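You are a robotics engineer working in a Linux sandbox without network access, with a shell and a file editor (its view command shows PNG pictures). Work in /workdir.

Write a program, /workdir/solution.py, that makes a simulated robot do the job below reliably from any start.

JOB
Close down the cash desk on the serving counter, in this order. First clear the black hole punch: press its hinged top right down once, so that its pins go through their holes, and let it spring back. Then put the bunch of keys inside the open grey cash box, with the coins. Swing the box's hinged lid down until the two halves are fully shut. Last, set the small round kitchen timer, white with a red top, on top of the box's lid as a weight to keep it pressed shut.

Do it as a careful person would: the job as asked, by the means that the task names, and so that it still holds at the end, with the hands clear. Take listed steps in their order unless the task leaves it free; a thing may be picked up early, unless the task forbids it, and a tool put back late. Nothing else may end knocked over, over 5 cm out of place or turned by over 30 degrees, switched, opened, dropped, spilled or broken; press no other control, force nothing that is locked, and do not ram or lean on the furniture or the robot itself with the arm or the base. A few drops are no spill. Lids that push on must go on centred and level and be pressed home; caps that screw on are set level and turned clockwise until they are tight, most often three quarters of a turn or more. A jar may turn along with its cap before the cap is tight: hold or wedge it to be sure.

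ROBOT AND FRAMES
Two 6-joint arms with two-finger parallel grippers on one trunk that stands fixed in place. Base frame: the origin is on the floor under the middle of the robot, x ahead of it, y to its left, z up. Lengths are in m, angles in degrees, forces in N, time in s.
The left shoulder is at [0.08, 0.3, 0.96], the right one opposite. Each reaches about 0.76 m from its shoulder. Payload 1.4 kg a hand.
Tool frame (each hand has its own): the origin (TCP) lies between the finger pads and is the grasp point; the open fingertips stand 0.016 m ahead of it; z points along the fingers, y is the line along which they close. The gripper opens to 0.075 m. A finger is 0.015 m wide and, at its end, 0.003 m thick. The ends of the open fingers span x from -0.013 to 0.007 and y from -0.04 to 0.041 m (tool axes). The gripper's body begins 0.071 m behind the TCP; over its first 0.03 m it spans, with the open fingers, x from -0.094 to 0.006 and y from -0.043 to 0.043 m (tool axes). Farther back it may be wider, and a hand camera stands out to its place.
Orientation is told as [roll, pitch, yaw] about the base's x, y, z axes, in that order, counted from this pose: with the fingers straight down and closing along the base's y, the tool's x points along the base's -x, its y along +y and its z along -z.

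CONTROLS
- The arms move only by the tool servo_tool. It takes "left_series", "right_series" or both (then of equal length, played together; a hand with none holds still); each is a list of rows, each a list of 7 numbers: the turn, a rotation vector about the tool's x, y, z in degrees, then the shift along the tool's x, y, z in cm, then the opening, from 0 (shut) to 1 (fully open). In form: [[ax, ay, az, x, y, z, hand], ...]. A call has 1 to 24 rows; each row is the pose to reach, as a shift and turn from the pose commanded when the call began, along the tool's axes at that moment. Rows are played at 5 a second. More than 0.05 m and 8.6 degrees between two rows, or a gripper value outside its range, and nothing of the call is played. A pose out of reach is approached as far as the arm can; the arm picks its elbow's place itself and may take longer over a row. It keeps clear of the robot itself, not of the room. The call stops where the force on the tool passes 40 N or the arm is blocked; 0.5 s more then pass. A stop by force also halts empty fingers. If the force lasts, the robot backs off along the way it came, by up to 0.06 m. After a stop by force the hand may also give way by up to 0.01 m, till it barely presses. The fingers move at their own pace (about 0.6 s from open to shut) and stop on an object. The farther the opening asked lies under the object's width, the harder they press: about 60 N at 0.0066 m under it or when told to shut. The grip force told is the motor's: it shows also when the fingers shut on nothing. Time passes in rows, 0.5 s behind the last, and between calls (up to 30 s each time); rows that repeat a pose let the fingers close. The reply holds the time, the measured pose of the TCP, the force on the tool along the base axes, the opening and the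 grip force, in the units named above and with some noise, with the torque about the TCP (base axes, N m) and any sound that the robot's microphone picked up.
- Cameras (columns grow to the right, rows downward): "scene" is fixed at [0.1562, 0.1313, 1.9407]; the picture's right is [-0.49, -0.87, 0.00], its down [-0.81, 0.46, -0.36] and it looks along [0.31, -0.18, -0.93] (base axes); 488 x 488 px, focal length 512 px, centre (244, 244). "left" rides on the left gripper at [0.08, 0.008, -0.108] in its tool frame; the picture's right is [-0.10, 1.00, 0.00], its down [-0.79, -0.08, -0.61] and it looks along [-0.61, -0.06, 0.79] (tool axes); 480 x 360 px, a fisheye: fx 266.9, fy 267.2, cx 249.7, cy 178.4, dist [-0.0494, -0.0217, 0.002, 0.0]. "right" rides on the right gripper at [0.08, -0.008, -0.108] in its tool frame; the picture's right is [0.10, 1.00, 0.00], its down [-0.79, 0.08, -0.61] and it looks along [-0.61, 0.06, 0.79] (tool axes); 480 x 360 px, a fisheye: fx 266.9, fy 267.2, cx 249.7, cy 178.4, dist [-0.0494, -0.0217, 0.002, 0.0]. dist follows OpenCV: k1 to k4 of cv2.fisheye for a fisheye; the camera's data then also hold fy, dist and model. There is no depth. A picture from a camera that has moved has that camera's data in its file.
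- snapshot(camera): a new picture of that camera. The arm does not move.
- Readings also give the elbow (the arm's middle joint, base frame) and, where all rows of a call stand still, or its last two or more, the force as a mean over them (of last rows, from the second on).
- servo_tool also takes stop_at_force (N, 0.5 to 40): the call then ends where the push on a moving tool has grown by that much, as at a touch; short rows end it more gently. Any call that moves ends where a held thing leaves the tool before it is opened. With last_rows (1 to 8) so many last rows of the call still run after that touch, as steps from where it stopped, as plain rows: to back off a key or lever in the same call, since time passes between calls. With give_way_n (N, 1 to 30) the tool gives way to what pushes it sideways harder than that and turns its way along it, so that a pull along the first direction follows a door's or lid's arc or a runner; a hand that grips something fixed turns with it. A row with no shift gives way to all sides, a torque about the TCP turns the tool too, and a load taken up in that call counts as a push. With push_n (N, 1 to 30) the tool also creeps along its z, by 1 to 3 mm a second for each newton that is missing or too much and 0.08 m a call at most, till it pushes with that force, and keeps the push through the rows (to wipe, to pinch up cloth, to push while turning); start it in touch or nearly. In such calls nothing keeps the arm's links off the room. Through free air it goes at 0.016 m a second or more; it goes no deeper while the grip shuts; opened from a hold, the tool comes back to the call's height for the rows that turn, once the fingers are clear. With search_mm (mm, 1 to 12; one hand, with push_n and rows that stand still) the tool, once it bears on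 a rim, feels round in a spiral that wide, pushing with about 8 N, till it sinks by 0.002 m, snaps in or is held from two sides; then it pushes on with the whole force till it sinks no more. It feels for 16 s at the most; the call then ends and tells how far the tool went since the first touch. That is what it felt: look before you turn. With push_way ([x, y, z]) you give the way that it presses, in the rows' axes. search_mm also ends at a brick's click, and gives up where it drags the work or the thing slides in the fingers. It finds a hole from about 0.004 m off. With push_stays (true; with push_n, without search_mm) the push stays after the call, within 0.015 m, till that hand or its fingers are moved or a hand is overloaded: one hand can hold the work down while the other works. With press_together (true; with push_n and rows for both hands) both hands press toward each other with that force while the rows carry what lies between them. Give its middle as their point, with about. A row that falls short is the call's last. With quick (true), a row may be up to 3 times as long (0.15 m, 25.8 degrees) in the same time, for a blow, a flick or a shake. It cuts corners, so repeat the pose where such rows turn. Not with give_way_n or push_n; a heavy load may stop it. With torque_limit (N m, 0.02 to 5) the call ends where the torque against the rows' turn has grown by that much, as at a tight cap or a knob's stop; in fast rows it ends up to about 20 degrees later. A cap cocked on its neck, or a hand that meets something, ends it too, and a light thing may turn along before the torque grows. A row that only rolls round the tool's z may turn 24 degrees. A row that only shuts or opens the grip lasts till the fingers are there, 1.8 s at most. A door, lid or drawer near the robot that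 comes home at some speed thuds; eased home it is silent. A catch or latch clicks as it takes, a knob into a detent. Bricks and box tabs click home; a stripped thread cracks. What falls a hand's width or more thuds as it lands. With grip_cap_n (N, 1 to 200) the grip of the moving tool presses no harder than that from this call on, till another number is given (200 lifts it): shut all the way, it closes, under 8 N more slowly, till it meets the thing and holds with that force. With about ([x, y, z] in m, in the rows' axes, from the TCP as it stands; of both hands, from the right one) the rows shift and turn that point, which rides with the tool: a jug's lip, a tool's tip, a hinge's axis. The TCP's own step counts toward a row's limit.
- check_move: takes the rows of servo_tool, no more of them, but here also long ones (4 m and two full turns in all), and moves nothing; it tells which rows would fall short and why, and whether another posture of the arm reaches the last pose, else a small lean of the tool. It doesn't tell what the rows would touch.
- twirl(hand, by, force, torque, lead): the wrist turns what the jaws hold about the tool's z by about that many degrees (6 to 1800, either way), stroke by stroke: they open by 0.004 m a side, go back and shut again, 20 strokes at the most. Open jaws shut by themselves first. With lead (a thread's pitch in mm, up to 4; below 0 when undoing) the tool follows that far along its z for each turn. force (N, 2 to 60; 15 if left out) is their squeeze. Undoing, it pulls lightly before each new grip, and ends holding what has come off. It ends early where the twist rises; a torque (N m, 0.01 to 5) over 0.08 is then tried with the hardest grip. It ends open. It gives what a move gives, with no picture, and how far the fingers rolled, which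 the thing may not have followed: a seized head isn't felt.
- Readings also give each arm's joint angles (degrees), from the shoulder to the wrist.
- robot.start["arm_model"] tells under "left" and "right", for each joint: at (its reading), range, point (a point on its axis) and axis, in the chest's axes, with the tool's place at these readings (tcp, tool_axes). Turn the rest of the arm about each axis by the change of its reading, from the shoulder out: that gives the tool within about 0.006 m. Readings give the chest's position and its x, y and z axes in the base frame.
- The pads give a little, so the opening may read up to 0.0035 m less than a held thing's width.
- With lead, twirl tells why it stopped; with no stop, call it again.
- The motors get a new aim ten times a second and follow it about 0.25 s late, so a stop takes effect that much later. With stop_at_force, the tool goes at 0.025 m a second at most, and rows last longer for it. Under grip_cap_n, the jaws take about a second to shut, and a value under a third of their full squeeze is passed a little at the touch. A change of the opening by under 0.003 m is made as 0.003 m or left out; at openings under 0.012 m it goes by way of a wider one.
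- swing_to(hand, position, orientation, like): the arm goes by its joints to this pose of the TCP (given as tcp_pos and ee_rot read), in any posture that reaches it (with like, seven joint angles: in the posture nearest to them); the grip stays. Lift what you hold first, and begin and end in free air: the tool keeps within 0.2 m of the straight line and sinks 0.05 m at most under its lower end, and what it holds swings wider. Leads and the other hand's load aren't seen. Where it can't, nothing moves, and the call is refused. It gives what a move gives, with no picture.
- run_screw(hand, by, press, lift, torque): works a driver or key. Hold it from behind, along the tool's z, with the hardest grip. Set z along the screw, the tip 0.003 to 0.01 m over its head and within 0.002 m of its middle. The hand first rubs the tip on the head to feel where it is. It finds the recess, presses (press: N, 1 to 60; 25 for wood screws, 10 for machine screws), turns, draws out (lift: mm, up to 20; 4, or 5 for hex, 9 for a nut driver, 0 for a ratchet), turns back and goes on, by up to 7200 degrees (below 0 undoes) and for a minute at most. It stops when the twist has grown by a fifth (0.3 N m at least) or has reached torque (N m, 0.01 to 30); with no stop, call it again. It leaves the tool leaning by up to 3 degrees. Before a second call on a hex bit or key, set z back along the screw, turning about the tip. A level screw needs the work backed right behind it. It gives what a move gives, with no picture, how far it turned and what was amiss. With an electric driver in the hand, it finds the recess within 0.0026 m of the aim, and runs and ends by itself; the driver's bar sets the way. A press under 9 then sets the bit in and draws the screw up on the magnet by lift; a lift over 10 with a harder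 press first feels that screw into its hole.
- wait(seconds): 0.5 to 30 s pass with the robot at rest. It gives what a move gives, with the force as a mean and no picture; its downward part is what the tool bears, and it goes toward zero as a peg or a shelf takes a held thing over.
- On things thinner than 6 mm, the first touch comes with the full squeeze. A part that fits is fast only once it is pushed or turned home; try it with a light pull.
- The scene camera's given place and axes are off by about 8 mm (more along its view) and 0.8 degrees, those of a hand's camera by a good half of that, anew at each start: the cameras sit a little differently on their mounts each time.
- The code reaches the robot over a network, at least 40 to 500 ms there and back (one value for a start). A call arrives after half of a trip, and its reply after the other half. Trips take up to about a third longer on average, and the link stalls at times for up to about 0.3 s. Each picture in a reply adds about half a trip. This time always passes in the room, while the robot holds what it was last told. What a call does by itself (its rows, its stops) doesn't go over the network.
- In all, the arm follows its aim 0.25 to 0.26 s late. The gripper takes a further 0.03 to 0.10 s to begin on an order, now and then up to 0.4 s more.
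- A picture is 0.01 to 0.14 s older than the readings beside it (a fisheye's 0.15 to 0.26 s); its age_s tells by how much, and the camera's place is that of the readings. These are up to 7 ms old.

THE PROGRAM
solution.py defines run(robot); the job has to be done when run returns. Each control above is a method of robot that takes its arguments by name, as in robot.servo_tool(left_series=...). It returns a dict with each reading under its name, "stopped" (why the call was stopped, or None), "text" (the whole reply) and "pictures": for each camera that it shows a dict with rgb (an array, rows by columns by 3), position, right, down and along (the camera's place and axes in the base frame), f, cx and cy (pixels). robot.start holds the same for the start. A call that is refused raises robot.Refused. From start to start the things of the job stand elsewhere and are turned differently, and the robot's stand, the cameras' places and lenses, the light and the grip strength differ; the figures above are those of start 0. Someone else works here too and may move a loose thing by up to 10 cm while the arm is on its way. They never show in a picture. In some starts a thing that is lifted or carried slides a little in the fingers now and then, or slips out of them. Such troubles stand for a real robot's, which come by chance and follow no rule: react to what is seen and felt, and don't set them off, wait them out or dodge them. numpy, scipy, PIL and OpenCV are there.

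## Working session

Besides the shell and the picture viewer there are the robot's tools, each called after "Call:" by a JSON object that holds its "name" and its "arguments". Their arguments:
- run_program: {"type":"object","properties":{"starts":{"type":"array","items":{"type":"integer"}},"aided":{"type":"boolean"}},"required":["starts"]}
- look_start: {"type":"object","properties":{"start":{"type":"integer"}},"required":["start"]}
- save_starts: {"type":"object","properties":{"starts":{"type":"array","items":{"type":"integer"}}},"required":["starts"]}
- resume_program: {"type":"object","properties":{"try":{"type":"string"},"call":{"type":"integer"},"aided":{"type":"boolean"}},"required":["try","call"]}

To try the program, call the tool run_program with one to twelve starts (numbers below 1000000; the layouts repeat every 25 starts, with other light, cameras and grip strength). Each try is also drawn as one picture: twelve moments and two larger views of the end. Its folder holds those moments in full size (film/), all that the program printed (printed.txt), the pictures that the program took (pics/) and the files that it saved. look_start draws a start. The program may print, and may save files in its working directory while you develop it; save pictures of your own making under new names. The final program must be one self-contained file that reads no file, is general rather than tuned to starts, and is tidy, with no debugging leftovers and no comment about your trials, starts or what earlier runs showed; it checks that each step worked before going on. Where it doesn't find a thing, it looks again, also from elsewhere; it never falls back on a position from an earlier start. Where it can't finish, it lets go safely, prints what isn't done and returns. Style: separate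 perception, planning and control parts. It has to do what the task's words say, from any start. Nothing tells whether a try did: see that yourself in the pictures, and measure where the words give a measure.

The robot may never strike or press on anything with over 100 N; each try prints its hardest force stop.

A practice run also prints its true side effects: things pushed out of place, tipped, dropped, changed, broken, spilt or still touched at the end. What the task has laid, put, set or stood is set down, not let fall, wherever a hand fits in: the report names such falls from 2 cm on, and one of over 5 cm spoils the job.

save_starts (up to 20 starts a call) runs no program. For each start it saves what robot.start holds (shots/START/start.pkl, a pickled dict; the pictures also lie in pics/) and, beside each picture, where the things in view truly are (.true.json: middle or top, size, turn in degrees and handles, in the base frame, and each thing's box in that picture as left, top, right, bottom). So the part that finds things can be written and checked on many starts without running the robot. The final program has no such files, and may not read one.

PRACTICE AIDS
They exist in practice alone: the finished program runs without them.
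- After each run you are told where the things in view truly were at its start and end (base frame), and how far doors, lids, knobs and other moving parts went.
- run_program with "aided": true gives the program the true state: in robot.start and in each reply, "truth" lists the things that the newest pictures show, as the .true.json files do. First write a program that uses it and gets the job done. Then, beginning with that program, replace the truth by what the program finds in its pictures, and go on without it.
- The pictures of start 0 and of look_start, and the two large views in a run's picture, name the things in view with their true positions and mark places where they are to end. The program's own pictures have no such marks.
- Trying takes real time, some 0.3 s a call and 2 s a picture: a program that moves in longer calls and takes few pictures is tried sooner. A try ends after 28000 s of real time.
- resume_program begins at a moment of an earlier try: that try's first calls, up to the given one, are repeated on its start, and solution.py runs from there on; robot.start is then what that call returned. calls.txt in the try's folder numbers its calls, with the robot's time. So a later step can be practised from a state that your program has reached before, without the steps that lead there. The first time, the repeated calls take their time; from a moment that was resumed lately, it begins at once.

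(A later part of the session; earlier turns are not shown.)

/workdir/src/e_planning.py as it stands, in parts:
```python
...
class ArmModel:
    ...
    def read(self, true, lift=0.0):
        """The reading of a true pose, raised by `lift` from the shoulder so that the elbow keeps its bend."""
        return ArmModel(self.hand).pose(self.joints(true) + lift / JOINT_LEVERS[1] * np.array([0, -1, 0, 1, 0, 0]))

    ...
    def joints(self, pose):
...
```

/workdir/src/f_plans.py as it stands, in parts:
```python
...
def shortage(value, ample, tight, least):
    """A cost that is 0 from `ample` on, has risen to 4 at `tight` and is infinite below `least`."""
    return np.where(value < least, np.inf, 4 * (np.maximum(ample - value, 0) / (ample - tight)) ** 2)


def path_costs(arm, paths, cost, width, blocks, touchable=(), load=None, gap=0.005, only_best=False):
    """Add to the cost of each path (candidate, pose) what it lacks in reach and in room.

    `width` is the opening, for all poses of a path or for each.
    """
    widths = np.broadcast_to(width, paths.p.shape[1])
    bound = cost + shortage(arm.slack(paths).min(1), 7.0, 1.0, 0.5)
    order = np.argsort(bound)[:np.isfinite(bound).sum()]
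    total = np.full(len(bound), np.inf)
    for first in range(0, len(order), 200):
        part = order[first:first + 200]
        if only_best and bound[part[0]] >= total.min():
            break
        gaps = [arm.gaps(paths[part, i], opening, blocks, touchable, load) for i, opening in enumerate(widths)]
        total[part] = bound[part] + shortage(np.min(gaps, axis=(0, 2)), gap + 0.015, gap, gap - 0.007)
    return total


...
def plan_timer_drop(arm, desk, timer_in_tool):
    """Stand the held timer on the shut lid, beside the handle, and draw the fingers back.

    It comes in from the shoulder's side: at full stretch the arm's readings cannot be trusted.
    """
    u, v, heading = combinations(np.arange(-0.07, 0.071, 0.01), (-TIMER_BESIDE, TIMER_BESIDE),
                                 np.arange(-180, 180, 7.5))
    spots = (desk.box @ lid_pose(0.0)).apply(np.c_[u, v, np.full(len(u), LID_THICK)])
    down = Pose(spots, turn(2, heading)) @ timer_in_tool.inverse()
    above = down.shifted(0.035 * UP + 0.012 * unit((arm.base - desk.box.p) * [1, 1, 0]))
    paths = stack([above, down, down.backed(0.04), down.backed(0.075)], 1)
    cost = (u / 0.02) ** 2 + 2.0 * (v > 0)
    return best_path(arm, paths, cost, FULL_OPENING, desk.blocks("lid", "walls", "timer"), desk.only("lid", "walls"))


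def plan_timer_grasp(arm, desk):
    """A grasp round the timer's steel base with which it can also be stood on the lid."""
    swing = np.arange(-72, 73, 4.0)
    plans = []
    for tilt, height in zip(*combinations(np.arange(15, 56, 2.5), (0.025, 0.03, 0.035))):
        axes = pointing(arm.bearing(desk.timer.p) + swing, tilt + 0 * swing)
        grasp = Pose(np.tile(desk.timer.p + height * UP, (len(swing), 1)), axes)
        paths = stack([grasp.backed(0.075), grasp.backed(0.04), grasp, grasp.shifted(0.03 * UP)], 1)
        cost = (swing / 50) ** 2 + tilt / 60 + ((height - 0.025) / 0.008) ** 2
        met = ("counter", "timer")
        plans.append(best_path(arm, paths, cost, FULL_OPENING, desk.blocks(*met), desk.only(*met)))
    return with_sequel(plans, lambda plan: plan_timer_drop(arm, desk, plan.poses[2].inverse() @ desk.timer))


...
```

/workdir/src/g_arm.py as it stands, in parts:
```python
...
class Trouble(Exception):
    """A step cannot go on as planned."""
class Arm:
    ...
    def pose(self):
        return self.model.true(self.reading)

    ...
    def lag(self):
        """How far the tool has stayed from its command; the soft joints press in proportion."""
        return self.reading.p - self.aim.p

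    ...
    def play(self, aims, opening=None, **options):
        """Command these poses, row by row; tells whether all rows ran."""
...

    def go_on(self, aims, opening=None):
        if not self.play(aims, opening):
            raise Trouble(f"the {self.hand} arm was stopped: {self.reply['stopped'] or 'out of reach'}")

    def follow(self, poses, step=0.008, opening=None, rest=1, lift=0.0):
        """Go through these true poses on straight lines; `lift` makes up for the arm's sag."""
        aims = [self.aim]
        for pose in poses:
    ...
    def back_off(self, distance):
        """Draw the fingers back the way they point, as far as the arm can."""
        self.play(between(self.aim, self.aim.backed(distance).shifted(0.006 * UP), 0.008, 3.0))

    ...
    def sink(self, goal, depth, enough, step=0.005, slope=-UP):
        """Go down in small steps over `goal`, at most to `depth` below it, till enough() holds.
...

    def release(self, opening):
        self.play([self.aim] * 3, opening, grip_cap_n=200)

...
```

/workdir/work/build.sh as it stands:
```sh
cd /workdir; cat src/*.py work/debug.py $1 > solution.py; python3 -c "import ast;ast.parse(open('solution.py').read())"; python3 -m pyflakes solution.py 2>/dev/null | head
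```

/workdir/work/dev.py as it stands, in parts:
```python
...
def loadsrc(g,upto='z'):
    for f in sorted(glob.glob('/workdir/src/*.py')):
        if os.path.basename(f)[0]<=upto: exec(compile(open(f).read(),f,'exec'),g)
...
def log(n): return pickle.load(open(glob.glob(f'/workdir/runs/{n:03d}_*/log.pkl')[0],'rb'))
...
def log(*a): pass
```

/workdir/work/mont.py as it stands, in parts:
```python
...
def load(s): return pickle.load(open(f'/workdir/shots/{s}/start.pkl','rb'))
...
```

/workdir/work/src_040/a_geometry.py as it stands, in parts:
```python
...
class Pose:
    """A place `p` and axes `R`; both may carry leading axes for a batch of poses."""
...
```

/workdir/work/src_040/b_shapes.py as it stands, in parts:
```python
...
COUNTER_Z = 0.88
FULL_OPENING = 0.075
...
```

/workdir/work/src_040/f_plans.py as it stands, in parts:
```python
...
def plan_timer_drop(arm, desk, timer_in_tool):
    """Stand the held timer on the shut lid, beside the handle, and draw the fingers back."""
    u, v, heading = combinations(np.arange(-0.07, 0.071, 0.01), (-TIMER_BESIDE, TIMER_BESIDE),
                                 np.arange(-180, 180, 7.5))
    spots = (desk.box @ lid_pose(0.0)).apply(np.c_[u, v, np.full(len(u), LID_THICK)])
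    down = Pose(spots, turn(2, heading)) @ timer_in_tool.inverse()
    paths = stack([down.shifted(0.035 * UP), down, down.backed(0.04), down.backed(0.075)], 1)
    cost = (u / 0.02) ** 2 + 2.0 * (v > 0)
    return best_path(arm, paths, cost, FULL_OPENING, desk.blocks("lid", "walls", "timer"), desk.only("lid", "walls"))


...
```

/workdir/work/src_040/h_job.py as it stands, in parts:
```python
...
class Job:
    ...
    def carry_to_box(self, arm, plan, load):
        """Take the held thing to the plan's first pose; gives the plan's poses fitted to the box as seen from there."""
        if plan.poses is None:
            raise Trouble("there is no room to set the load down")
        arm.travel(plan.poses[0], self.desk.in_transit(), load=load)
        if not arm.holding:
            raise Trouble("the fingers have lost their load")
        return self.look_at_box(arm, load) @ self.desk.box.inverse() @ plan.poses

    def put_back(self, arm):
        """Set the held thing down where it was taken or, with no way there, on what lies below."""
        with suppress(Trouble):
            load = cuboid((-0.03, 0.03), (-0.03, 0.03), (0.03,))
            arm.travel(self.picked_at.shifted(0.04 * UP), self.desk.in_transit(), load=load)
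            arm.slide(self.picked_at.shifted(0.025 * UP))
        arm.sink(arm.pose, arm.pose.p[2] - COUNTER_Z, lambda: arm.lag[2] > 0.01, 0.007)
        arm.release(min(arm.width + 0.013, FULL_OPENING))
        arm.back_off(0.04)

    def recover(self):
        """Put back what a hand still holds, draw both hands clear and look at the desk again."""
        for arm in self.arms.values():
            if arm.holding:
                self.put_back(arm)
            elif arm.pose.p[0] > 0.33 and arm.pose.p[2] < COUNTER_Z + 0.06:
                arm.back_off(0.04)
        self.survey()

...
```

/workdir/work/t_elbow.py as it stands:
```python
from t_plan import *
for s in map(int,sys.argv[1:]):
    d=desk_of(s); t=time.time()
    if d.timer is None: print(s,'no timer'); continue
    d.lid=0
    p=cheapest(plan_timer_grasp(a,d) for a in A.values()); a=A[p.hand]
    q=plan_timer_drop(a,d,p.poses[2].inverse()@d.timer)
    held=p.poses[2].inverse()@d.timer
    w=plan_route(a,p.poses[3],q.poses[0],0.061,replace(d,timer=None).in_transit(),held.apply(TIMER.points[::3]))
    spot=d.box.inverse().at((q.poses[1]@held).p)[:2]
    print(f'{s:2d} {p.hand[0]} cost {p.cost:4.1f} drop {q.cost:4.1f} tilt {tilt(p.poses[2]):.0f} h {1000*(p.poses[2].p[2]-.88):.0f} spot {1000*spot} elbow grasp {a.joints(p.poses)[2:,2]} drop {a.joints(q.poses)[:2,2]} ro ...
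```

```bash
cd /workdir && python3 - <<'E'
def sub(f,a,b):
    s=open(f).read(); assert s.count(a)==1,(f,a,s.count(a)); open(f,'w').write(s.replace(a,b))
sub('src/f_plans.py','''    cost = (u / 0.02) ** 2 + 2.0 * (v > 0)
''','''    cost = (u / 0.02) ** 2 + 2.0 * (v > 0) + stretch_cost(arm, above)
''')
sub('src/f_plans.py','''    """Stand the held timer on the shut lid, beside the handle, and draw the fingers back.

    It comes in from the shoulder's side: at full stretch the arm's readings cannot be trusted.
    """
''','''    """Stand the held timer on the shut lid, beside the handle, and draw the fingers back."""
''')
sub('src/f_plans.py','''((height - 0.025) / 0.008) ** 2
''','''((height - 0.025) / 0.008) ** 2 + stretch_cost(arm, paths[:, -1])
''')
sub('src/f_plans.py','''def path_costs(''','''def stretch_cost(arm, poses):
    """Near full stretch, a loaded arm strays far from its readings."""
    return shortage(arm.joints(poses)[..., 2], 50.0, 36.0, 0.0)


def path_costs(''')
E
cd work; export OMP_NUM_THREADS=1; (python3 t_elbow.py $(seq 0 12) > e1.txt &  python3 t_elbow.py $(seq 13 24) > e2.txt; wait); cat e1.txt e2.txt | cut -c1-120
```

```text
 0 l cost  3.5 drop  0.0 tilt 48 h 25 spot [  0. -43.] elbow grasp [116. 112.] drop [67. 72.] route [112. 101.  72.  67.
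 1 r cost  0.7 drop  0.2 tilt 30 h 25 spot [ -0. -43.] elbow grasp [73. 67.] drop [73. 79.] route [67. 68. 71. 73.] join
 2 l cost  5.7 drop  3.3 tilt 50 h 30 spot [10. 43.] elbow grasp [96. 92.] drop [47. 52.] route [92. 74. 58. 47.] joints
 3 r cost  1.0 drop  0.1 tilt 43 h 25 spot [  0. -43.] elbow grasp [60. 54.] drop [65. 70.] route [54. 57. 62. 65.] join
 4 r cost  1.1 drop  0.0 tilt 40 h 25 spot [  0. -43.] elbow grasp [59. 53.] drop [78. 83.] route [53. 61. 71. 78.] join
 5 r cost  1.9 drop  0.4 tilt 45 h 30 spot [  0. -43.] elbow grasp [69. 63.] drop [63. 68.] route [63. 60. 63. 63.] join
 6 l cost  7.1 drop  4.8 tilt 50 h 30 spot [-30.  43.] elbow grasp [68. 63.] drop [46. 51.] route [63. 62. 50. 46.] join
 7 l cost  7.3 drop  3.2 tilt 52 h 35 spot [-10.  43.] elbow grasp [72. 67.] drop [45. 50.] route [67. 59. 55. 45.] join
 8 r cost  2.6 drop  0.3 tilt 48 h 25 spot [  0. -43.] elbow grasp [51. 44.] drop [55. 60.] route [44. 38. 43. 55.] join
 9 l cost  6.0 drop  2.0 tilt 48 h 25 spot [-0. 43.] elbow grasp [89. 85.] drop [54. 58.] route [85. 81. 74. 54.] joints
10 l cost  0.9 drop  0.1 tilt 35 h 25 spot [  0. -43.] elbow grasp [104. 100.] drop [51. 57.] route [100.  87.  84.  51.
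11 l cost  3.5 drop  2.1 tilt 48 h 30 spot [ 0. 43.] elbow grasp [101.  97.] drop [47. 53.] route [97. 74. 66. 47.] join
12 r cost  0.7 drop  0.0 tilt 38 h 25 spot [  0. -43.] elbow grasp [82. 77.] drop [53. 59.] route [77. 65. 55. 53.] join
13 r cost  1.0 drop  0.0 tilt 38 h 25 spot [ -0. -43.] elbow grasp [58. 51.] drop [88. 93.] route [51. 56. 62. 88.] join
14 r cost  1.1 drop  0.0 tilt 40 h 25 spot [  0. -43.] elbow grasp [69. 63.] drop [50. 56.] route [63. 62. 58. 50.] join
15 r cost  0.8 drop  0.0 tilt 40 h 25 spot [ -0. -43.] elbow grasp [93. 88.] drop [51. 57.] route [88. 75. 67. 51.] join
16 l cost  7.1 drop  0.3 tilt 50 h 25 spot [-10. -43.] elbow grasp [93. 89.] drop [50. 54.] route [89. 72. 64. 50.] join
17 r cost  1.7 drop  0.5 tilt 48 h 30 spot [-10. -43.] elbow grasp [67. 61.] drop [55. 61.] route [61. 52. 55. 55.] join
18 r cost  2.5 drop  0.3 tilt 48 h 30 spot [ -0. -43.] elbow grasp [51. 43.] drop [56. 62.] route [43. 42. 54. 56.] join
19 l cost  2.1 drop  0.5 tilt 48 h 30 spot [ -0. -43.] elbow grasp [78. 73.] drop [47. 53.] route [73. 68. 58. 47.] join
20 r cost  1.7 drop  0.3 tilt 35 h 30 spot [ -0. -43.] elbow grasp [67. 60.] drop [77. 83.] route [60. 66. 66. 77.] join
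21 l cost  3.8 drop  2.6 tilt 48 h 30 spot [ 0. 43.] elbow grasp [100.  96.] drop [48. 53.] route [96. 81. 67. 48.] join
22 r cost  0.9 drop  0.0 tilt 43 h 25 spot [  0. -43.] elbow grasp [56. 49.] drop [73. 77.] route [49. 58. 61. 73.] join
23 r cost  1.8 drop  0.4 tilt 48 h 30 spot [ -0. -43.] elbow grasp [58. 52.] drop [61. 66.] route [52. 48. 52. 61.] join
24 r cost  1.8 drop  0.6 tilt 48 h 30 spot [-10. -43.] elbow grasp [82. 77.] drop [52. 57.] route [77. 62. 54. 52.] join
```

```bash
cd /workdir && sh work/build.sh
```

```text
(no output)
```

Call:
{"name": "run_program", "arguments": {"starts": [521,511,524,531,532,544]}}

```text
start 521: the program ran to its end; ended at 387 s after 197 calls; force stops 0; side effects: none; picture: runs/044_start521/film.png
truly, at the start (base frame, m): hole punch lever middle [0.56, 0.26, 0.938], turned to -0.0 degrees (shut 0.0, open 16.0); bunch of keys middle [0.502, -0.221, 0.883], turned -58.0 degrees; cash box top [0.568, -0.035, 0.884], turned 8.0 degrees; cash box lid middle [0.549, 0.094, 1.014], turned to 105.0 degrees (shut 0.0, open 105.0); kitchen timer middle [0.543, 0.127, 0.897], turned -57.0 degrees; hole punch middle [0.57, 0.26, 0.899], turned -90.0 degrees; dial middle [0.543, 0.127, 0.928], turned to 0.0 degrees (shut 0.0, open 355.0); coin middle [0.5, -0.076, 0.885], turned 113.0 degrees; coin middle [0.549, -0.065, 0.885], turned 72.0 degrees; coin middle [0.489, -0.027, 0.885], turned -48.0 degrees; card reader cancel key middle [0.69, -0.411, 0.905], slid to -0.0 (shut 0.0, open 0.002); cash box middle [0.568, -0.035, 0.906], turned 8.0 degrees; coin middle [0.538, -0.016, 0.885], turned -88.0 degrees; coin middle [0.598, -0.054, 0.885], turned 32.0 degrees; guest pager middle [0.72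, 0.35, 0.89], turned -90.0 degrees; card reader enter key middle [0.685, -0.443, 0.905], slid to -0.0 (shut 0.0, open 0.002)
truly, at the end (base frame, m): hole punch lever middle [0.56, 0.26, 0.938], turned to -0.0 degrees (shut 0.0, open 16.0); cash box lid middle [0.568, -0.037, 0.956], turned to -0.0 degrees (shut 0.0, open 105.0); kitchen timer middle [0.553, 0.005, 0.98], turned -101.0 degrees; hole punch middle [0.57, 0.26, 0.899], turned -90.0 degrees
truly, parts that move: hole punch lever turns from 0 (shut) to 16 (open) degrees: -0 at the start, -0 to 16 on the way, -0 at the end; cash box lid turns from 0 (shut) to 105 (open) degrees: 105 at the start, -0 to 105 on the way, -0 at the end; dial turns from 0 (shut) to 355 (open) degrees: 0 at the start, 0 to 0.7 on the way, 0.7 at the end; card reader cancel key slides from 0 (shut) to 2 (open) mm: -0 at the start, -0 to -0 on the way, -0 at the end; card reader enter key slides from 0 (shut) to 2 (open) mm: -0 at the start, -0 to -0 on the way, -0 at the end; card reader five key slides from 0 (shut) to 2 (open) mm: -0 at the start, -0 to -0 on the way, -0 at the end; coffee machine switch turns from -7 (shut) to 7 (open) degrees: -7 at the start, -7 to -7 on the way, -7 at the end
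[50] heard: thud
[122] heard: click
weight_lid: the timer has slid in the fingers
The cash desk is closed down.

start 511: the program ran to its end; ended at 463 s after 234 calls; force stops 0; side effects: none; picture: runs/044_start511/film.png
truly, at the start (base frame, m): hole punch lever middle [0.56, 0.26, 0.938], turned to -0.0 degrees (shut 0.0, open 16.0); bunch of keys middle [0.583, -0.342, 0.883], turned 108.0 degrees; cash box top [0.571, -0.087, 0.884], turned 61.0 degrees; cash box lid middle [0.457, -0.025, 1.014], turned to 105.0 degrees (shut 0.0, open 105.0); kitchen timer middle [0.541, 0.139, 0.897], turned 137.0 degrees; hole punch middle [0.57, 0.26, 0.899], turned -90.0 degrees; coin middle [0.517, -0.145, 0.885], turned 5.0 degrees; coin middle [0.563, -0.166, 0.885], turned 165.0 degrees; dial middle [0.541, 0.139, 0.928], turned to 0.0 degrees (shut 0.0, open 355.0); coin middle [0.538, -0.099, 0.885], turned -35.0 degrees; coin middle [0.583, -0.12, 0.885], turned 125.0 degrees; cash box middle [0.571, -0.087, 0.906], turned 61.0 degrees; coin middle [0.559, -0.054, 0.885], turned -75.0 degrees; coin middle [0.604, -0.075, 0.885], turned 85.0 degrees; card reader cancel key middle [0.69, -0.411, 0.905], slid to -0.0 (shut 0.0, open 0.002); card reader enter key middle [0.685, -0.443, 0.905], slid to -0.0 (shut 0.0, open 0.002)
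truly, at the end (base frame, m): hole punch lever middle [0.56, 0.26, 0.938], turned to -0.0 degrees (shut 0.0, open 16.0); bunch of keys middle [0.556, -0.105, 0.889], turned 180.0 degrees; cash box top [0.571, -0.087, 0.884], turned 61.0 degrees; cash box lid middle [0.573, -0.088, 0.956], turned to -0.0 degrees (shut 0.0, open 105.0); kitchen timer middle [0.534, -0.066, 0.98], turned 129.0 degrees; hole punch middle [0.57, 0.26, 0.899], turned -90.0 degrees; guest pager middle [0.72, 0.35, 0.89], turned -90.0 degrees; guest pager middle [0.72, 0.21, 0.89], turned -90.0 degrees; dial middle [0.534, -0.066, 1.01], turned to 0.3 degrees (shut 0.0, open 355.0); desk bell middle [0.62, 0.62, 0.911], turned 90.0 degrees; cash box middle [0.571, -0.087, 0.906], turned 61.0 degrees
truly, parts that move: hole punch lever turns from 0 (shut) to 16 (open) degrees: -0 at the start, -0 to 16 on the way, -0 at the end; cash box lid turns from 0 (shut) to 105 (open) degrees: 105 at the start, -0 to 105 on the way, -0 at the end; dial turns from 0 (shut) to 355 (open) degrees: 0 at the start, 0 to 0.3 on the way, 0.3 at the end; card reader cancel key slides from 0 (shut) to 2 (open) mm: -0 at the start, -0 to -0 on the way, -0 at the end; card reader enter key slides from 0 (shut) to 2 (open) mm: -0 at the start, -0 to -0 on the way, -0 at the end; card reader five key slides from 0 (shut) to 2 (open) mm: -0 at the start, -0 to -0 on the way, -0 at the end; coffee machine switch turns from -7 (shut) to 7 (open) degrees: -7 at the start, -7 to -7 on the way, -7 at the end; butter lid turns from 0 (shut) to 95 (open) degrees: -0 at the start, -0 to -0 on the way, -0 at the end
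[39] heard: thud
[116] heard: click
[141] STOPPED stopped in row 5 (left hand): the held thing left the tool; the commanded pose is now the measured one
weight_lid: the left arm was stopped: stopped in row 5 (left hand): the held thing left the tool; the commanded pose is now the measured one
weight_lid: the hand does not see the timer as expected
weight_lid: the timer has slid in the fingers
[181] STOPPED stopped in row 2 (left hand): the held thing left the tool; the commanded pose is now the measured one
weight_lid: the timer is not seen standing on the lid
The cash desk is closed down.

start 524: the program ran to its end; ended at 292 s after 151 calls; force stops 0; side effects: none; picture: runs/044_start524/film.png
truly, at the start (base frame, m): hole punch lever middle [0.56, 0.21, 0.938], turned to -0.0 degrees (shut 0.0, open 16.0); bunch of keys middle [0.589, -0.308, 0.883], turned -31.0 degrees; cash box top [0.572, -0.12, 0.884], turned 21.0 degrees; cash box lid middle [0.526, 0.002, 1.014], turned to 105.0 degrees (shut 0.0, open 105.0); kitchen timer middle [0.487, 0.08, 0.897], turned 170.0 degrees; coin middle [0.514, -0.174, 0.885], turned 125.0 degrees; coin middle [0.493, -0.128, 0.885], turned -35.0 degrees; hole punch middle [0.57, 0.21, 0.899], turned -90.0 degrees; coin middle [0.56, -0.153, 0.885], turned 85.0 degrees; coin middle [0.539, -0.108, 0.885], turned -75.0 degrees; dial middle [0.487, 0.08, 0.928], turned to 0.0 degrees (shut 0.0, open 355.0); cash box middle [0.572, -0.12, 0.906], turned 21.0 degrees; coin middle [0.605, -0.132, 0.885], turned 45.0 degrees; coin middle [0.584, -0.087, 0.885], turned -115.0 degrees; coin middle [0.651, -0.112, 0.885], turned 4.0 degrees; guest pager middle [0.72, 0.3, 0.89], turned -90.0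 degrees
truly, at the end (base frame, m): hole punch lever middle [0.56, 0.21, 0.938], turned to -0.0 degrees (shut 0.0, open 16.0); cash box lid middle [0.573, -0.122, 0.956], turned to -0.0 degrees (shut 0.0, open 105.0); kitchen timer middle [0.587, -0.158, 0.98], turned 95.0 degrees; hole punch middle [0.57, 0.21, 0.899], turned -90.0 degrees; dial middle [0.587, -0.158, 1.01], turned to 0.0 degrees (shut 0.0, open 355.0); desk bell middle [0.62, 0.57, 0.911], turned 90.0 degrees
truly, parts that move: hole punch lever turns from 0 (shut) to 16 (open) degrees: -0 at the start, -0 to 16 on the way, -0 at the end; cash box lid turns from 0 (shut) to 105 (open) degrees: 105 at the start, -0 to 105 on the way, -0 at the end; dial turns from 0 (shut) to 355 (open) degrees: 0 at the start, 0 to 0 on the way, 0 at the end; card reader cancel key slides from 0 (shut) to 2 (open) mm: -0 at the start, -0 to -0 on the way, -0 at the end; card reader enter key slides from 0 (shut) to 2 (open) mm: -0 at the start, -0 to -0 on the way, -0 at the end; butter lid turns from 0 (shut) to 95 (open) degrees: -0 at the start, -0 to -0 on the way, -0 at the end; coffee machine switch turns from -7 (shut) to 7 (open) degrees: -7 at the start, -7 to -7 on the way, -7 at the end; card reader five key slides from 0 (shut) to 2 (open) mm: -0 at the start, -0 to -0 on the way, -0 at the end
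[40] heard: thud
[106] heard: click
The cash desk is closed down.

start 531: the program ran to its end; ended at 356 s after 160 calls; force stops 0; side effects: none; picture: runs/044_start531/film.png
truly, at the start (base frame, m): hole punch lever middle [0.56, 0.21, 0.938], turned to -0.0 degrees (shut 0.0, open 16.0); bunch of keys middle [0.539, -0.292, 0.883], turned 42.0 degrees; cash box top [0.575, -0.098, 0.884], turned 4.0 degrees; cash box lid middle [0.565, 0.032, 1.014], turned to 105.0 degrees (shut 0.0, open 105.0); kitchen timer middle [0.627, 0.06, 0.897], turned -167.0 degrees; coin middle [0.505, -0.134, 0.885], turned 109.0 degrees; hole punch middle [0.57, 0.21, 0.899], turned -90.0 degrees; coin middle [0.554, -0.126, 0.885], turned 68.0 degrees; coin middle [0.497, -0.084, 0.885], turned -52.0 degrees; coin middle [0.547, -0.077, 0.885], turned -92.0 degrees; cash box middle [0.575, -0.098, 0.906], turned 4.0 degrees; coin middle [0.603, -0.119, 0.885], turned 28.0 degrees; coin middle [0.596, -0.07, 0.885], turned -132.0 degrees; coin middle [0.653, -0.112, 0.885], turned -12.0 degrees; dial middle [0.627, 0.06, 0.928], turned to 0.0 degrees (shut 0.0, open 355.0); card reader cancel key middle [0.69, -0.461, 0.905], slid to -0.0 (shut 0.0, open 0.002)
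truly, at the end (base frame, m): hole punch lever middle [0.56, 0.21, 0.938], turned to -0.0 degrees (shut 0.0, open 16.0); cash box lid middle [0.575, -0.1, 0.956], turned to -0.0 degrees (shut 0.0, open 105.0); kitchen timer middle [0.539, -0.054, 0.98], turned 158.0 degrees; hole punch middle [0.57, 0.21, 0.899], turned -90.0 degrees
truly, parts that move: hole punch lever turns from 0 (shut) to 16 (open) degrees: -0 at the start, -0 to 16 on the way, -0 at the end; cash box lid turns from 0 (shut) to 105 (open) degrees: 105 at the start, -0 to 105 on the way, -0 at the end; dial turns from 0 (shut) to 355 (open) degrees: 0 at the start, 0 to 0 on the way, 0 at the end; card reader cancel key slides from 0 (shut) to 2 (open) mm: -0 at the start, -0 to -0 on the way, -0 at the end; card reader enter key slides from 0 (shut) to 2 (open) mm: -0 at the start, -0 to -0 on the way, -0 at the end; coffee machine switch turns from -7 (shut) to 7 (open) degrees: -7 at the start, -7 to -7 on the way, -7 at the end; butter lid turns from 0 (shut) to 95 (open) degrees: -0 at the start, -0 to -0 on the way, -0 at the end; card reader five key slides from 0 (shut) to 2 (open) mm: -0 at the start, -0 to -0 on the way, -0 at the end
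[43] heard: thud
[112] heard: click
The cash desk is closed down.

start 532: the program ran to its end; ended at 342 s after 176 calls; force stops 0; side effects: none; picture: runs/044_start532/film.png
truly, at the start (base frame, m): hole punch lever middle [0.56, 0.21, 0.938], turned to -0.0 degrees (shut 0.0, open 16.0); bunch of keys middle [0.561, -0.396, 0.883], turned -167.0 degrees; cash box top [0.588, -0.104, 0.884], turned 20.0 degrees; cash box lid middle [0.544, 0.018, 1.014], turned to 105.0 degrees (shut 0.0, open 105.0); kitchen timer middle [0.62, 0.086, 0.897], turned 88.0 degrees; coin middle [0.529, -0.157, 0.885], turned 124.0 degrees; hole punch middle [0.57, 0.21, 0.899], turned -90.0 degrees; coin middle [0.509, -0.111, 0.885], turned -36.0 degrees; coin middle [0.575, -0.137, 0.885], turned 84.0 degrees; coin middle [0.555, -0.091, 0.885], turned -76.0 degrees; cash box middle [0.588, -0.104, 0.906], turned 20.0 degrees; coin middle [0.621, -0.117, 0.885], turned 44.0 degrees; coin middle [0.601, -0.071, 0.885], turned -116.0 degrees; dial middle [0.62, 0.086, 0.928], turned to 0.0 degrees (shut 0.0, open 355.0); guest pager middle [0.72, 0.3, 0.89], turned -90.0 degrees; card reader cancel key middle [0.69, -0.461, 0.905], slid to -0.0 (shut 0.0, open 0.002)
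truly, at the end (base frame, m): hole punch lever middle [0.56, 0.21, 0.938], turned to -0.0 degrees (shut 0.0, open 16.0); bunch of keys middle [0.589, -0.113, 0.889], turned 178.0 degrees; cash box lid middle [0.589, -0.106, 0.956], turned to -0.0 degrees (shut 0.0, open 105.0); kitchen timer middle [0.555, -0.069, 0.98], turned 37.0 degrees; hole punch middle [0.57, 0.21, 0.899], turned -90.0 degrees; desk bell middle [0.62, 0.57, 0.911], turned 90.0 degrees
truly, parts that move: hole punch lever turns from 0 (shut) to 16 (open) degrees: -0 at the start, -0 to 16 on the way, -0 at the end; cash box lid turns from 0 (shut) to 105 (open) degrees: 105 at the start, -0 to 105 on the way, -0 at the end; dial turns from 0 (shut) to 355 (open) degrees: 0 at the start, 0 to 0 on the way, 0 at the end; card reader cancel key slides from 0 (shut) to 2 (open) mm: -0 at the start, -0 to -0 on the way, -0 at the end; card reader enter key slides from 0 (shut) to 2 (open) mm: -0 at the start, -0 to -0 on the way, -0 at the end; coffee machine switch turns from -7 (shut) to 7 (open) degrees: -7 at the start, -7 to -7 on the way, -7 at the end; card reader five key slides from 0 (shut) to 2 (open) mm: -0 at the start, -0 to -0 on the way, -0 at the end; spoons drawer slides from 0 (shut) to 416 (open) mm: 0 at the start, 0 to 0 on the way, 0 at the end
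[44] heard: thud
stow_keys: the keys have moved
[131] heard: click
The cash desk is closed down.

start 544: the program ran to its end; ended at 319 s after 165 calls; force stops 0; side effects: none; picture: runs/044_start544/film.png
truly, at the start (base frame, m): hole punch lever middle [0.51, 0.21, 0.938], turned to -0.0 degrees (shut 0.0, open 16.0); bunch of keys middle [0.548, -0.405, 0.883], turned 173.0 degrees; cash box top [0.502, -0.134, 0.884], turned -176.0 degrees; cash box lid middle [0.51, -0.264, 1.014], turned to 105.0 degrees (shut 0.0, open 105.0); kitchen timer middle [0.571, 0.082, 0.897], turned 86.0 degrees; hole punch middle [0.52, 0.21, 0.899], turned -90.0 degrees; coin middle [0.431, -0.169, 0.885], turned 8.0 degrees; coin middle [0.481, -0.162, 0.885], turned 48.0 degrees; card reader cancel key middle [0.64, -0.461, 0.905], slid to -0.0 (shut 0.0, open 0.002); card reader enter key middle [0.635, -0.493, 0.905], slid to -0.0 (shut 0.0, open 0.002); coin middle [0.424, -0.119, 0.885], turned 168.0 degrees; coin middle [0.53, -0.155, 0.885], turned 88.0 degrees; cash box middle [0.502, -0.134, 0.906], turned -176.0 degrees; card reader five key middle [0.669, -0.483, 0.911], slid to -0.0 (shut 0.0, open 0.002); coin middle [0.474, -0.113, 0.885], turned -152.0 degrees; coin middle [0.58, -0.149, 0.885], turned 128.0 degrees
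truly, at the end (base frame, m): hole punch lever middle [0.51, 0.21, 0.938], turned to -0.0 degrees (shut 0.0, open 16.0); cash box lid middle [0.502, -0.132, 0.956], turned to -0.0 degrees (shut 0.0, open 105.0); kitchen timer middle [0.499, -0.09, 0.98], turned 11.0 degrees; hole punch middle [0.52, 0.21, 0.899], turned -90.0 degrees; coin middle [0.424, -0.119, 0.885], turned 168.0 degrees; cash box middle [0.502, -0.134, 0.906], turned -176.0 degrees; dial middle [0.499, -0.09, 1.01], turned to 0.0 degrees (shut 0.0, open 355.0); card reader enter key middle [0.635, -0.493, 0.905], slid to -0.0 (shut 0.0, open 0.002); card reader cancel key middle [0.64, -0.461, 0.905], slid to -0.0 (shut 0.0, open 0.002)
truly, parts that move: hole punch lever turns from 0 (shut) to 16 (open) degrees: -0 at the start, -0 to 16 on the way, -0 at the end; cash box lid turns from 0 (shut) to 105 (open) degrees: 105 at the start, -0 to 105 on the way, -0 at the end; card reader cancel key slides from 0 (shut) to 2 (open) mm: -0 at the start, -0 to -0 on the way, -0 at the end; card reader enter key slides from 0 (shut) to 2 (open) mm: -0 at the start, -0 to -0 on the way, -0 at the end; card reader five key slides from 0 (shut) to 2 (open) mm: -0 at the start, -0 to -0 on the way, -0 at the end; dial turns from 0 (shut) to 355 (open) degrees: 0 at the start, 0 to 0 on the way, 0 at the end; coffee machine switch turns from -7 (shut) to 7 (open) degrees: -7 at the start, -7 to -7 on the way, -7 at the end; butter lid turns from 0 (shut) to 95 (open) degrees: -0 at the start, -0 to -0 on the way, -0 at the end
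[38] heard: thud
[115] heard: click
The cash desk is closed down.
```

```bash
cd /workdir && cat > work/t_elb2.py <<'E'
import pickle,re,glob,numpy as np,sys
from dev import *; loadsrc(globals(),'f')
np.set_printoptions(precision=0,suppress=True,linewidth=200)
for D in sorted(glob.glob(f'/workdir/runs/{sys.argv[1]}_*')):
    M=pickle.load(open(D+'/moves.pkl','rb')); L=open(D+'/log.txt').read()
    steps=[(int(a),b) for a,b in re.findall(r'\[(\d+)\]\s+STEP (\w+)',L)]
    out={}
    for m in M:
        s=[b for a,b in steps if a<m['n']][-1]; out[s]=min(out.get(s,999),m['joints'][3])
    print(D[-12:], ' '.join(f"{k[:5]} {v:.0f}" for k,v in out.items()))
    if D[-3:] in sys.argv[2:]:
        n=steps[-1][0]
        for m in M:
            if m['n']>n and (m['width']<0.07 or not m['ok']):
                aim=Pose(*m['aims'][-1]); print('  ',m['n'],len(m['aims']),'read',1000*m['read'][0],'lag',1000*(m['read'][0]-aim.p),'elbow',m['joints'][3],'w',m['width'],f"F {m['force']:.0f}",'' if m['ok'] else 'STOP')
E
cd work; python3 t_elb2.py 044 511; sed -n '/STEP weight/,$p' ../runs/044_start511/log.txt | grep -v sink | cut -c1-150; sed -n '/STEP weight/,$p' ../runs/044_start521/log.txt | grep -v sink | cut -c1-150
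```

```text
044_start511 get_r 53 clear 42 stow_ 45 swing 86 weigh 45
   135 6 read [549. 140. 900.] lag [-0.  0.  3.] elbow 97.5 w 0.0615 F 3 
   136 2 read [549. 140. 900.] lag [-1. -0.  3.] elbow 97.5 w 0.0611 F 3 
   138 4 read [541. 143. 903.] lag [ -7.   3. -19.] elbow 95.1 w 0.0611 F 5 
   139 4 read [546. 140. 925.] lag [ -8.   3. -21.] elbow 92.5 w 0.0611 F 5 
   141 6 read [ 563.  134. 1002.] lag [ -4.   3. -25.] elbow 83.0 w 0.0137 F 5 STOP
   142 5 read [544. 140. 954.] lag [ 0. -1.  8.] elbow 91.4 w 0.0 F 2 
   144 4 read [553. 137. 940.] lag [ 6. -5. 18.] elbow 93.1 w 0.0 F 3 
   145 3 read [556. 135. 937.] lag [14. -9. 30.] elbow 94.1 w 0.0 F 6 
   146 3 read [556. 136. 936.] lag [ 22. -12.  41.] elbow 94.2 w 0.0 F 7 
   147 3 read [556. 135. 936.] lag [ 22. -13.  41.] elbow 94.1 w 0.0128 F 6 
   148 6 read [520. 147. 938.] lag [12. -2.  6.] elbow 96.9 w 0.013 F 5 
   175 6 read [554. 100. 902.] lag [-1.  2.  3.] elbow 89.4 w 0.0615 F 3 
   176 2 read [554. 100. 902.] lag [-1.  2.  3.] elbow 89.4 w 0.0611 F 3 
   178 4 read [546. 102. 904.] lag [ -7.   4. -20.] elbow 87.4 w 0.0611 F 6 
   179 4 read [552. 100. 930.] lag [ -6.   4. -16.] elbow 84.2 w 0.0603 F 3 
   181 2 read [544. 103. 946.] lag [-1.  1. -9.] elbow 83.9 w 0.0437 F 3 STOP
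   182 2 read [549. 101. 947.] lag [ 5. -2.  8.] elbow 84.5 w 0.0 F 4 
   183 2 read [552.  99. 945.] lag [10. -5. 13.] elbow 85.7 w 0.0 F 9 
   184 3 read [553. 100. 945.] lag [10. -5. 12.] elbow 86.0 w 0.013 F 5 
   185 6 read [525. 121. 964.] lag [ 2. -2. -3.] elbow 88.4 w 0.013 F 5 
   202 6 read [540. 105. 900.] lag [-1.  1.  2.] elbow 97.3 w 0.0613 F 2 
   203 2 read [540. 105. 900.] lag [-1.  1.  2.] elbow 97.2 w 0.0609 F 4 
   205 4 read [532. 109. 902.] lag [ -7.   4. -21.] elbow 95.4 w 0.0609 F 4 
   206 4 read [536. 107. 924.] lag [ -8.   4. -22.] elbow 94.0 w 0.0609 F 4 
   208 6 read [532. 133. 966.] lag [ -6.  -1. -14.] elbow 84.3 w 0.0609 F 4 
   209 8 read [ 569.  122. 1025.] lag [ -7.  -0. -10.] elbow 67.5 w 0.0609 F 8 
   210 13 read [ 513.  -38. 1032.] lag [-4.  5. -9.] elbow 47.1 w 0.0609 F 8 
   213 4 read [ 525.  -50. 1017.] lag [-5.  6. -6.] elbow 47.5 w 0.0609 F 6 
   214 4 read [535. -58. 992.] lag [ -7.   8. -13.] elbow 45.7 w 0.0609 F 10 
   215 1 read [540. -63. 998.] lag [ -4.   7. -10.] elbow 44.7 w 0.0609 F 12 
   216 1 read [540. -63. 998.] lag [-3.  6. -9.] elbow 44.9 w 0.0609 F 2 
   217 1 read [540. -63. 995.] lag [ -3.   6. -11.] elbow 45.6 w 0.0609 F 3 
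   218 2 read [539. -63. 986.] lag [ -3.   6. -15.] elbow 47.7 w 0.0609 F 3 
   219 2 read [541. -65. 987.] lag [-1.  4. -9.] elbow 49.8 w 0.0609 F 15 
   220 2 read [542. -64. 986.] lag [ 1.  3. -5.] elbow 51.8 w 0.0609 F 14 
   221 2 read [542. -65. 985.] lag [ 2.  2. -1.] elbow 53.8 w 0.0609 F 7 
   222 2 read [542. -65. 985.] lag [3. 1. 4.] elbow 56.0 w 0.0609 F 8 
   223 2 read [542. -65. 985.] lag [ 5. -0.  9.] elbow 57.8 w 0.0609 F 10 
   224 2 read [542. -66. 984.] lag [ 6. -1. 13.] elbow 59.7 w 0.0609 F 7 
044_start521 get_r 45 clear 50 stow_ 34 swing 49 weigh 44
044_start524 get_r 44 clear 47 stow_ 60 swing 62 weigh 49
044_start531 get_r 45 clear 48 stow_ 39 swing 50 weigh 46
044_start532 get_r 62 clear 42 stow_ 48 swing 82 weigh 44
044_start544 get_r 47 clear 56 stow_ 40 swing 104 weigh 50
[122]   STEP weight_lid
[122]   plan timer left cost 3.8 [-20.3  25.7  94.   16.3  10.1   7.8]
[126]   see timer [552.9 137.  878.3] -0.0 match 0.48 share 1.00
[130]   see timer [554.2 137.  880.1] 0.0 match 0.47 share 1.00
[134]   see timer [555.1 138.6 881. ] -0.0 match 0.47 share 0.85
[134]   miss [0.6 2.  0.9]
[136]   grip 0.0611
[140]   held [22.9 -0.9 16.7] 0.5469 0.0611 [ -7.6   2.8 -20.9]
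[140]   see timer [22.9 -0.9 16.7] 173.7 match 0.57 share 0.55
[141] STOPPED stopped in row 5 (left hand): the held thing left the tool; the commanded pose is now the measured one
[141]   TROUBLE the left arm was stopped: stopped in row 5 (left hand): the held thing left the tool; the commanded pose is now the measured one
[152]   see box [578.8 -83.1 869.8] 60.4 match 0.49 share 1.00
[152]   lid 0
[152]   see timer [506.1 171.7 880. ] -0.0 match 0.63 share 1.00
[152]   see punch [587.6 261.8 880. ] 1.0 match 0.48 share 1.00
[152]   plan timer right cost 3.0 [47.1 53.8 45.9 29.7 -0.3 -0.5]
[156]   see timer [502.2 170.8 892.1] -0.0 match 0.36 share 1.00
[159]   see timer [502.2 170.8 892.1] -0.0 match 0.00 share 0.00
[159]   TROUBLE the hand does not see the timer as expected
[163]   see box [578.9 -83.4 872.6] 60.3 match 0.48 share 1.00
[163]   lid 0
[163]   see timer [562.1 103.3 880. ] -0.0 match 0.46 share 1.00
[163]   see punch [587.7 261.4 880. ] 0.9 match 0.48 share 1.00
[163]   plan timer left cost 3.9 [-17.3  30.7  86.   20.9 -18.1 -19. ]
[167]   see timer [558.4  99.  879.8] -0.0 match 0.48 share 1.00
[171]   see timer [560.7  96.9 879.9] -0.0 match 0.43 share 1.00
[174]   see timer [561.   97.4 881.5] 0.0 match 0.45 share 0.87
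[174]   miss [-1.   0.7  0.5]
[176]   grip 0.0611
[180]   held [43.   0.1 31.4] 0.4698 0.0603 [ -6.3   3.8 -16.5]
[180]   see timer [43.   0.1 31.4] 127.4 match 0.47 share 0.81
[180]   TROUBLE the timer has slid in the fingers
[181] STOPPED stopped in row 2 (left hand): the held thing left the tool; the commanded pose is now the measured one
[190]   see box [578.8 -83.4 871.9] 60.4 match 0.48 share 1.00
[190]   lid 0
[190]   see timer [546.6 108.7 880. ] -0.0 match 0.47 share 1.00
[190]   see punch [587.9 261.6 880. ] 0.1 match 0.49 share 1.00
[190]   plan timer left cost 3.8 [-21.4  25.3  94.8  15.   -0.6  -2.2]
[194]   see timer [544.  103.9 880.2] 0.0 match 0.47 share 1.00
[197]   see timer [545.6 102.7 879.4] 0.0 match 0.43 share 1.00
[201]   see timer [546.  104.4 880.4] 0.0 match 0.43 share 0.89
[201]   miss [-0.4  1.4  0.1]
[203]   grip 0.0609
[207]   held [21.7 -0.3 15.1] 0.4962 0.0609 [ -8.4   4.1 -21.7]
[207]   see timer [21.7 -0.3 15.1] 149.9 match 0.53 share 0.52
[211]   see box [578.7 -88.4 882. ] 60.5 match 0.55 share 0.60
[212]   held [21.9 -0.3 15.3] 0.5564 0.0609 [-4.1  4.9 -9.4]
[212]   see timer [21.9 -0.3 15.3] 147.5 match 0.60 share 0.52
[230]   see box [578.9 -83.3 871.6] 60.3 match 0.49 share 1.00
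[230]   lid 0
[230]   see timer [544.6 -65.  964.5] 0.0 match 0.30 share 1.00
[230]   see punch [587.5 261.8 880. ] 1.2 match 0.48 share 1.00
[230]   TROUBLE the timer is not seen standing on the lid
[231]   see box [578.9 -83.3 871.5] 60.3 match 0.49 share 1.00
[231]   lid 0
[231]   see timer [544.8 -64.9 964.5] 0.0 match 0.30 share 1.00
[231]   see punch [587.5 261.7 880. ] 1.3 match 0.48 share 1.00
[234]   see timer [528.4 -49.5 964.9] 0.0 match 0.43 share 0.51
[127]   STEP weight_lid
[127]   plan timer left cost 5.0 [-21.   27.7  90.4  20.2   8.4   5.7]
[131]   see timer [564.3 119.7 880.3] 0.0 match 0.51 share 1.00
[137]   see timer [564.1 120.1 880.9] 0.0 match 0.45 share 1.00
[140]   see timer [565.3 120.6 882.9] 0.0 match 0.48 share 0.90
[140]   miss [-0.8  0.9  0.7]
[142]   grip 0.0609
[146]   held [42.1 -0.1 29.9] 0.5294 0.0601 [ -7.6   2.7 -21.5]
[146]   see timer [42.1 -0.1 29.9] 162.3 match 0.53 share 0.81
[146]   TROUBLE the timer has slid in the fingers
[159]   see box [583.2 -37.7 892. ] 8.1 match 0.45 share 1.00
[159]   lid 0
[159]   see timer [562.9 123.3 880. ] 0.0 match 0.70 share 1.00
[159]   see punch [588.8 260.1 880. ] 0.4 match 0.44 share 1.00
[159]   plan timer left cost 5.0 [-21.1  28.4  89.3  20.5   8.4   5.7]
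[163]   see timer [566.3 117.7 880.6] 0.0 match 0.52 share 1.00
[166]   see timer [568.  116.9 880.8] -0.0 match 0.44 share 1.00
[169]   see timer [567.3 118.7 881.9] -0.0 match 0.52 share 0.79
[169]   miss [0.1 1.3 0.7]
[171]   grip 0.0609
[176]   held [26.4 -0.8 19.1] 0.5668 0.0609 [ -7.2   2.4 -20.3]
[176]   see timer [26.4 -0.8 19.1] 165.9 match 0.59 share 0.55
[180]   see box [584.9 -42.9 882.9] 8.5 match 0.51 share 0.60
[181]   held [25.6  0.  20. ] 0.615 0.0609 [-3.7  5.9 -7.1]
[181]   see timer [25.6  0.  20. ] 164.3 match 0.65 share 0.54
[197]   see box [583.2 -37.8 891.5] 8.1 match 0.44 share 1.00
[197]   lid 0
[197]   see timer [571.5   2.6 964.5] -0.0 match 0.72 share 1.00
[197]   see punch [588.5 260.2 880. ] 0.4 match 0.44 share 1.00
```

```bash
cd /workdir && python3 - <<'E'
def sub(f,a,b):
    s=open(f).read(); assert s.count(a)==1,(f,a,s.count(a)); open(f,'w').write(s.replace(a,b))
sub('src/g_arm.py','''    def go_on(self, aims, opening=None):
        if not self.play(aims, opening):
            raise Trouble(f"the {self.hand} arm was stopped: {self.reply['stopped'] or 'out of reach'}")
''','''    def go_on(self, aims, opening=None):
        loaded = self.holding and opening is None
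        if not self.play(aims, opening):
            raise Trouble(f"the {self.hand} arm was stopped: {self.reply['stopped'] or 'out of reach'}")
        if loaded and not self.holding:
            raise Trouble(f"the {self.hand} hand has lost its load")
''')
sub('src/g_arm.py','''    def release(self, opening):
''','''    def still_holds(self):
        """Whether there is a load, once fingers that have just lost theirs have had the time to shut."""
        if self.holding:
            self.play([self.aim] * 4)
        return self.holding

    def release(self, opening):
''')
sub('src/h_job.py','''        if not arm.holding:
            raise Trouble("the fingers have lost their load")
''','')
sub('src/h_job.py','''        arm.sink(arm.pose, arm.pose.p[2] - COUNTER_Z, lambda: arm.lag[2] > 0.01, 0.007)
        arm.release(min(arm.width + 0.013, FULL_OPENING))
        arm.back_off(0.04)
''','''        if arm.still_holds():
            arm.sink(arm.pose, arm.pose.p[2] - COUNTER_Z, lambda: arm.lag[2] > 0.01 or not arm.holding, 0.007)
            arm.release(min(arm.width + 0.013, FULL_OPENING))
        arm.back_off(0.04)
''')
sub('src/h_job.py','''            if arm.holding:
                self.put_back(arm)
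''','''            if arm.still_holds():
                self.put_back(arm)
''')
E
sh work/build.sh; python3 work/montage.py 044 work/m.png $(ls runs/044_start511/pics | grep png | sed 's/.png//' | awk -F_ '$1>160 && $1<215 {print "511:"$0}' | head -12); python3 -c "
import cv2; im=cv2.imread('work/m.png'); cv2.imwrite('work/m.png', cv2.resize(im,None,fx=0.7,fy=0.7))"
```

```text
(no output)
```

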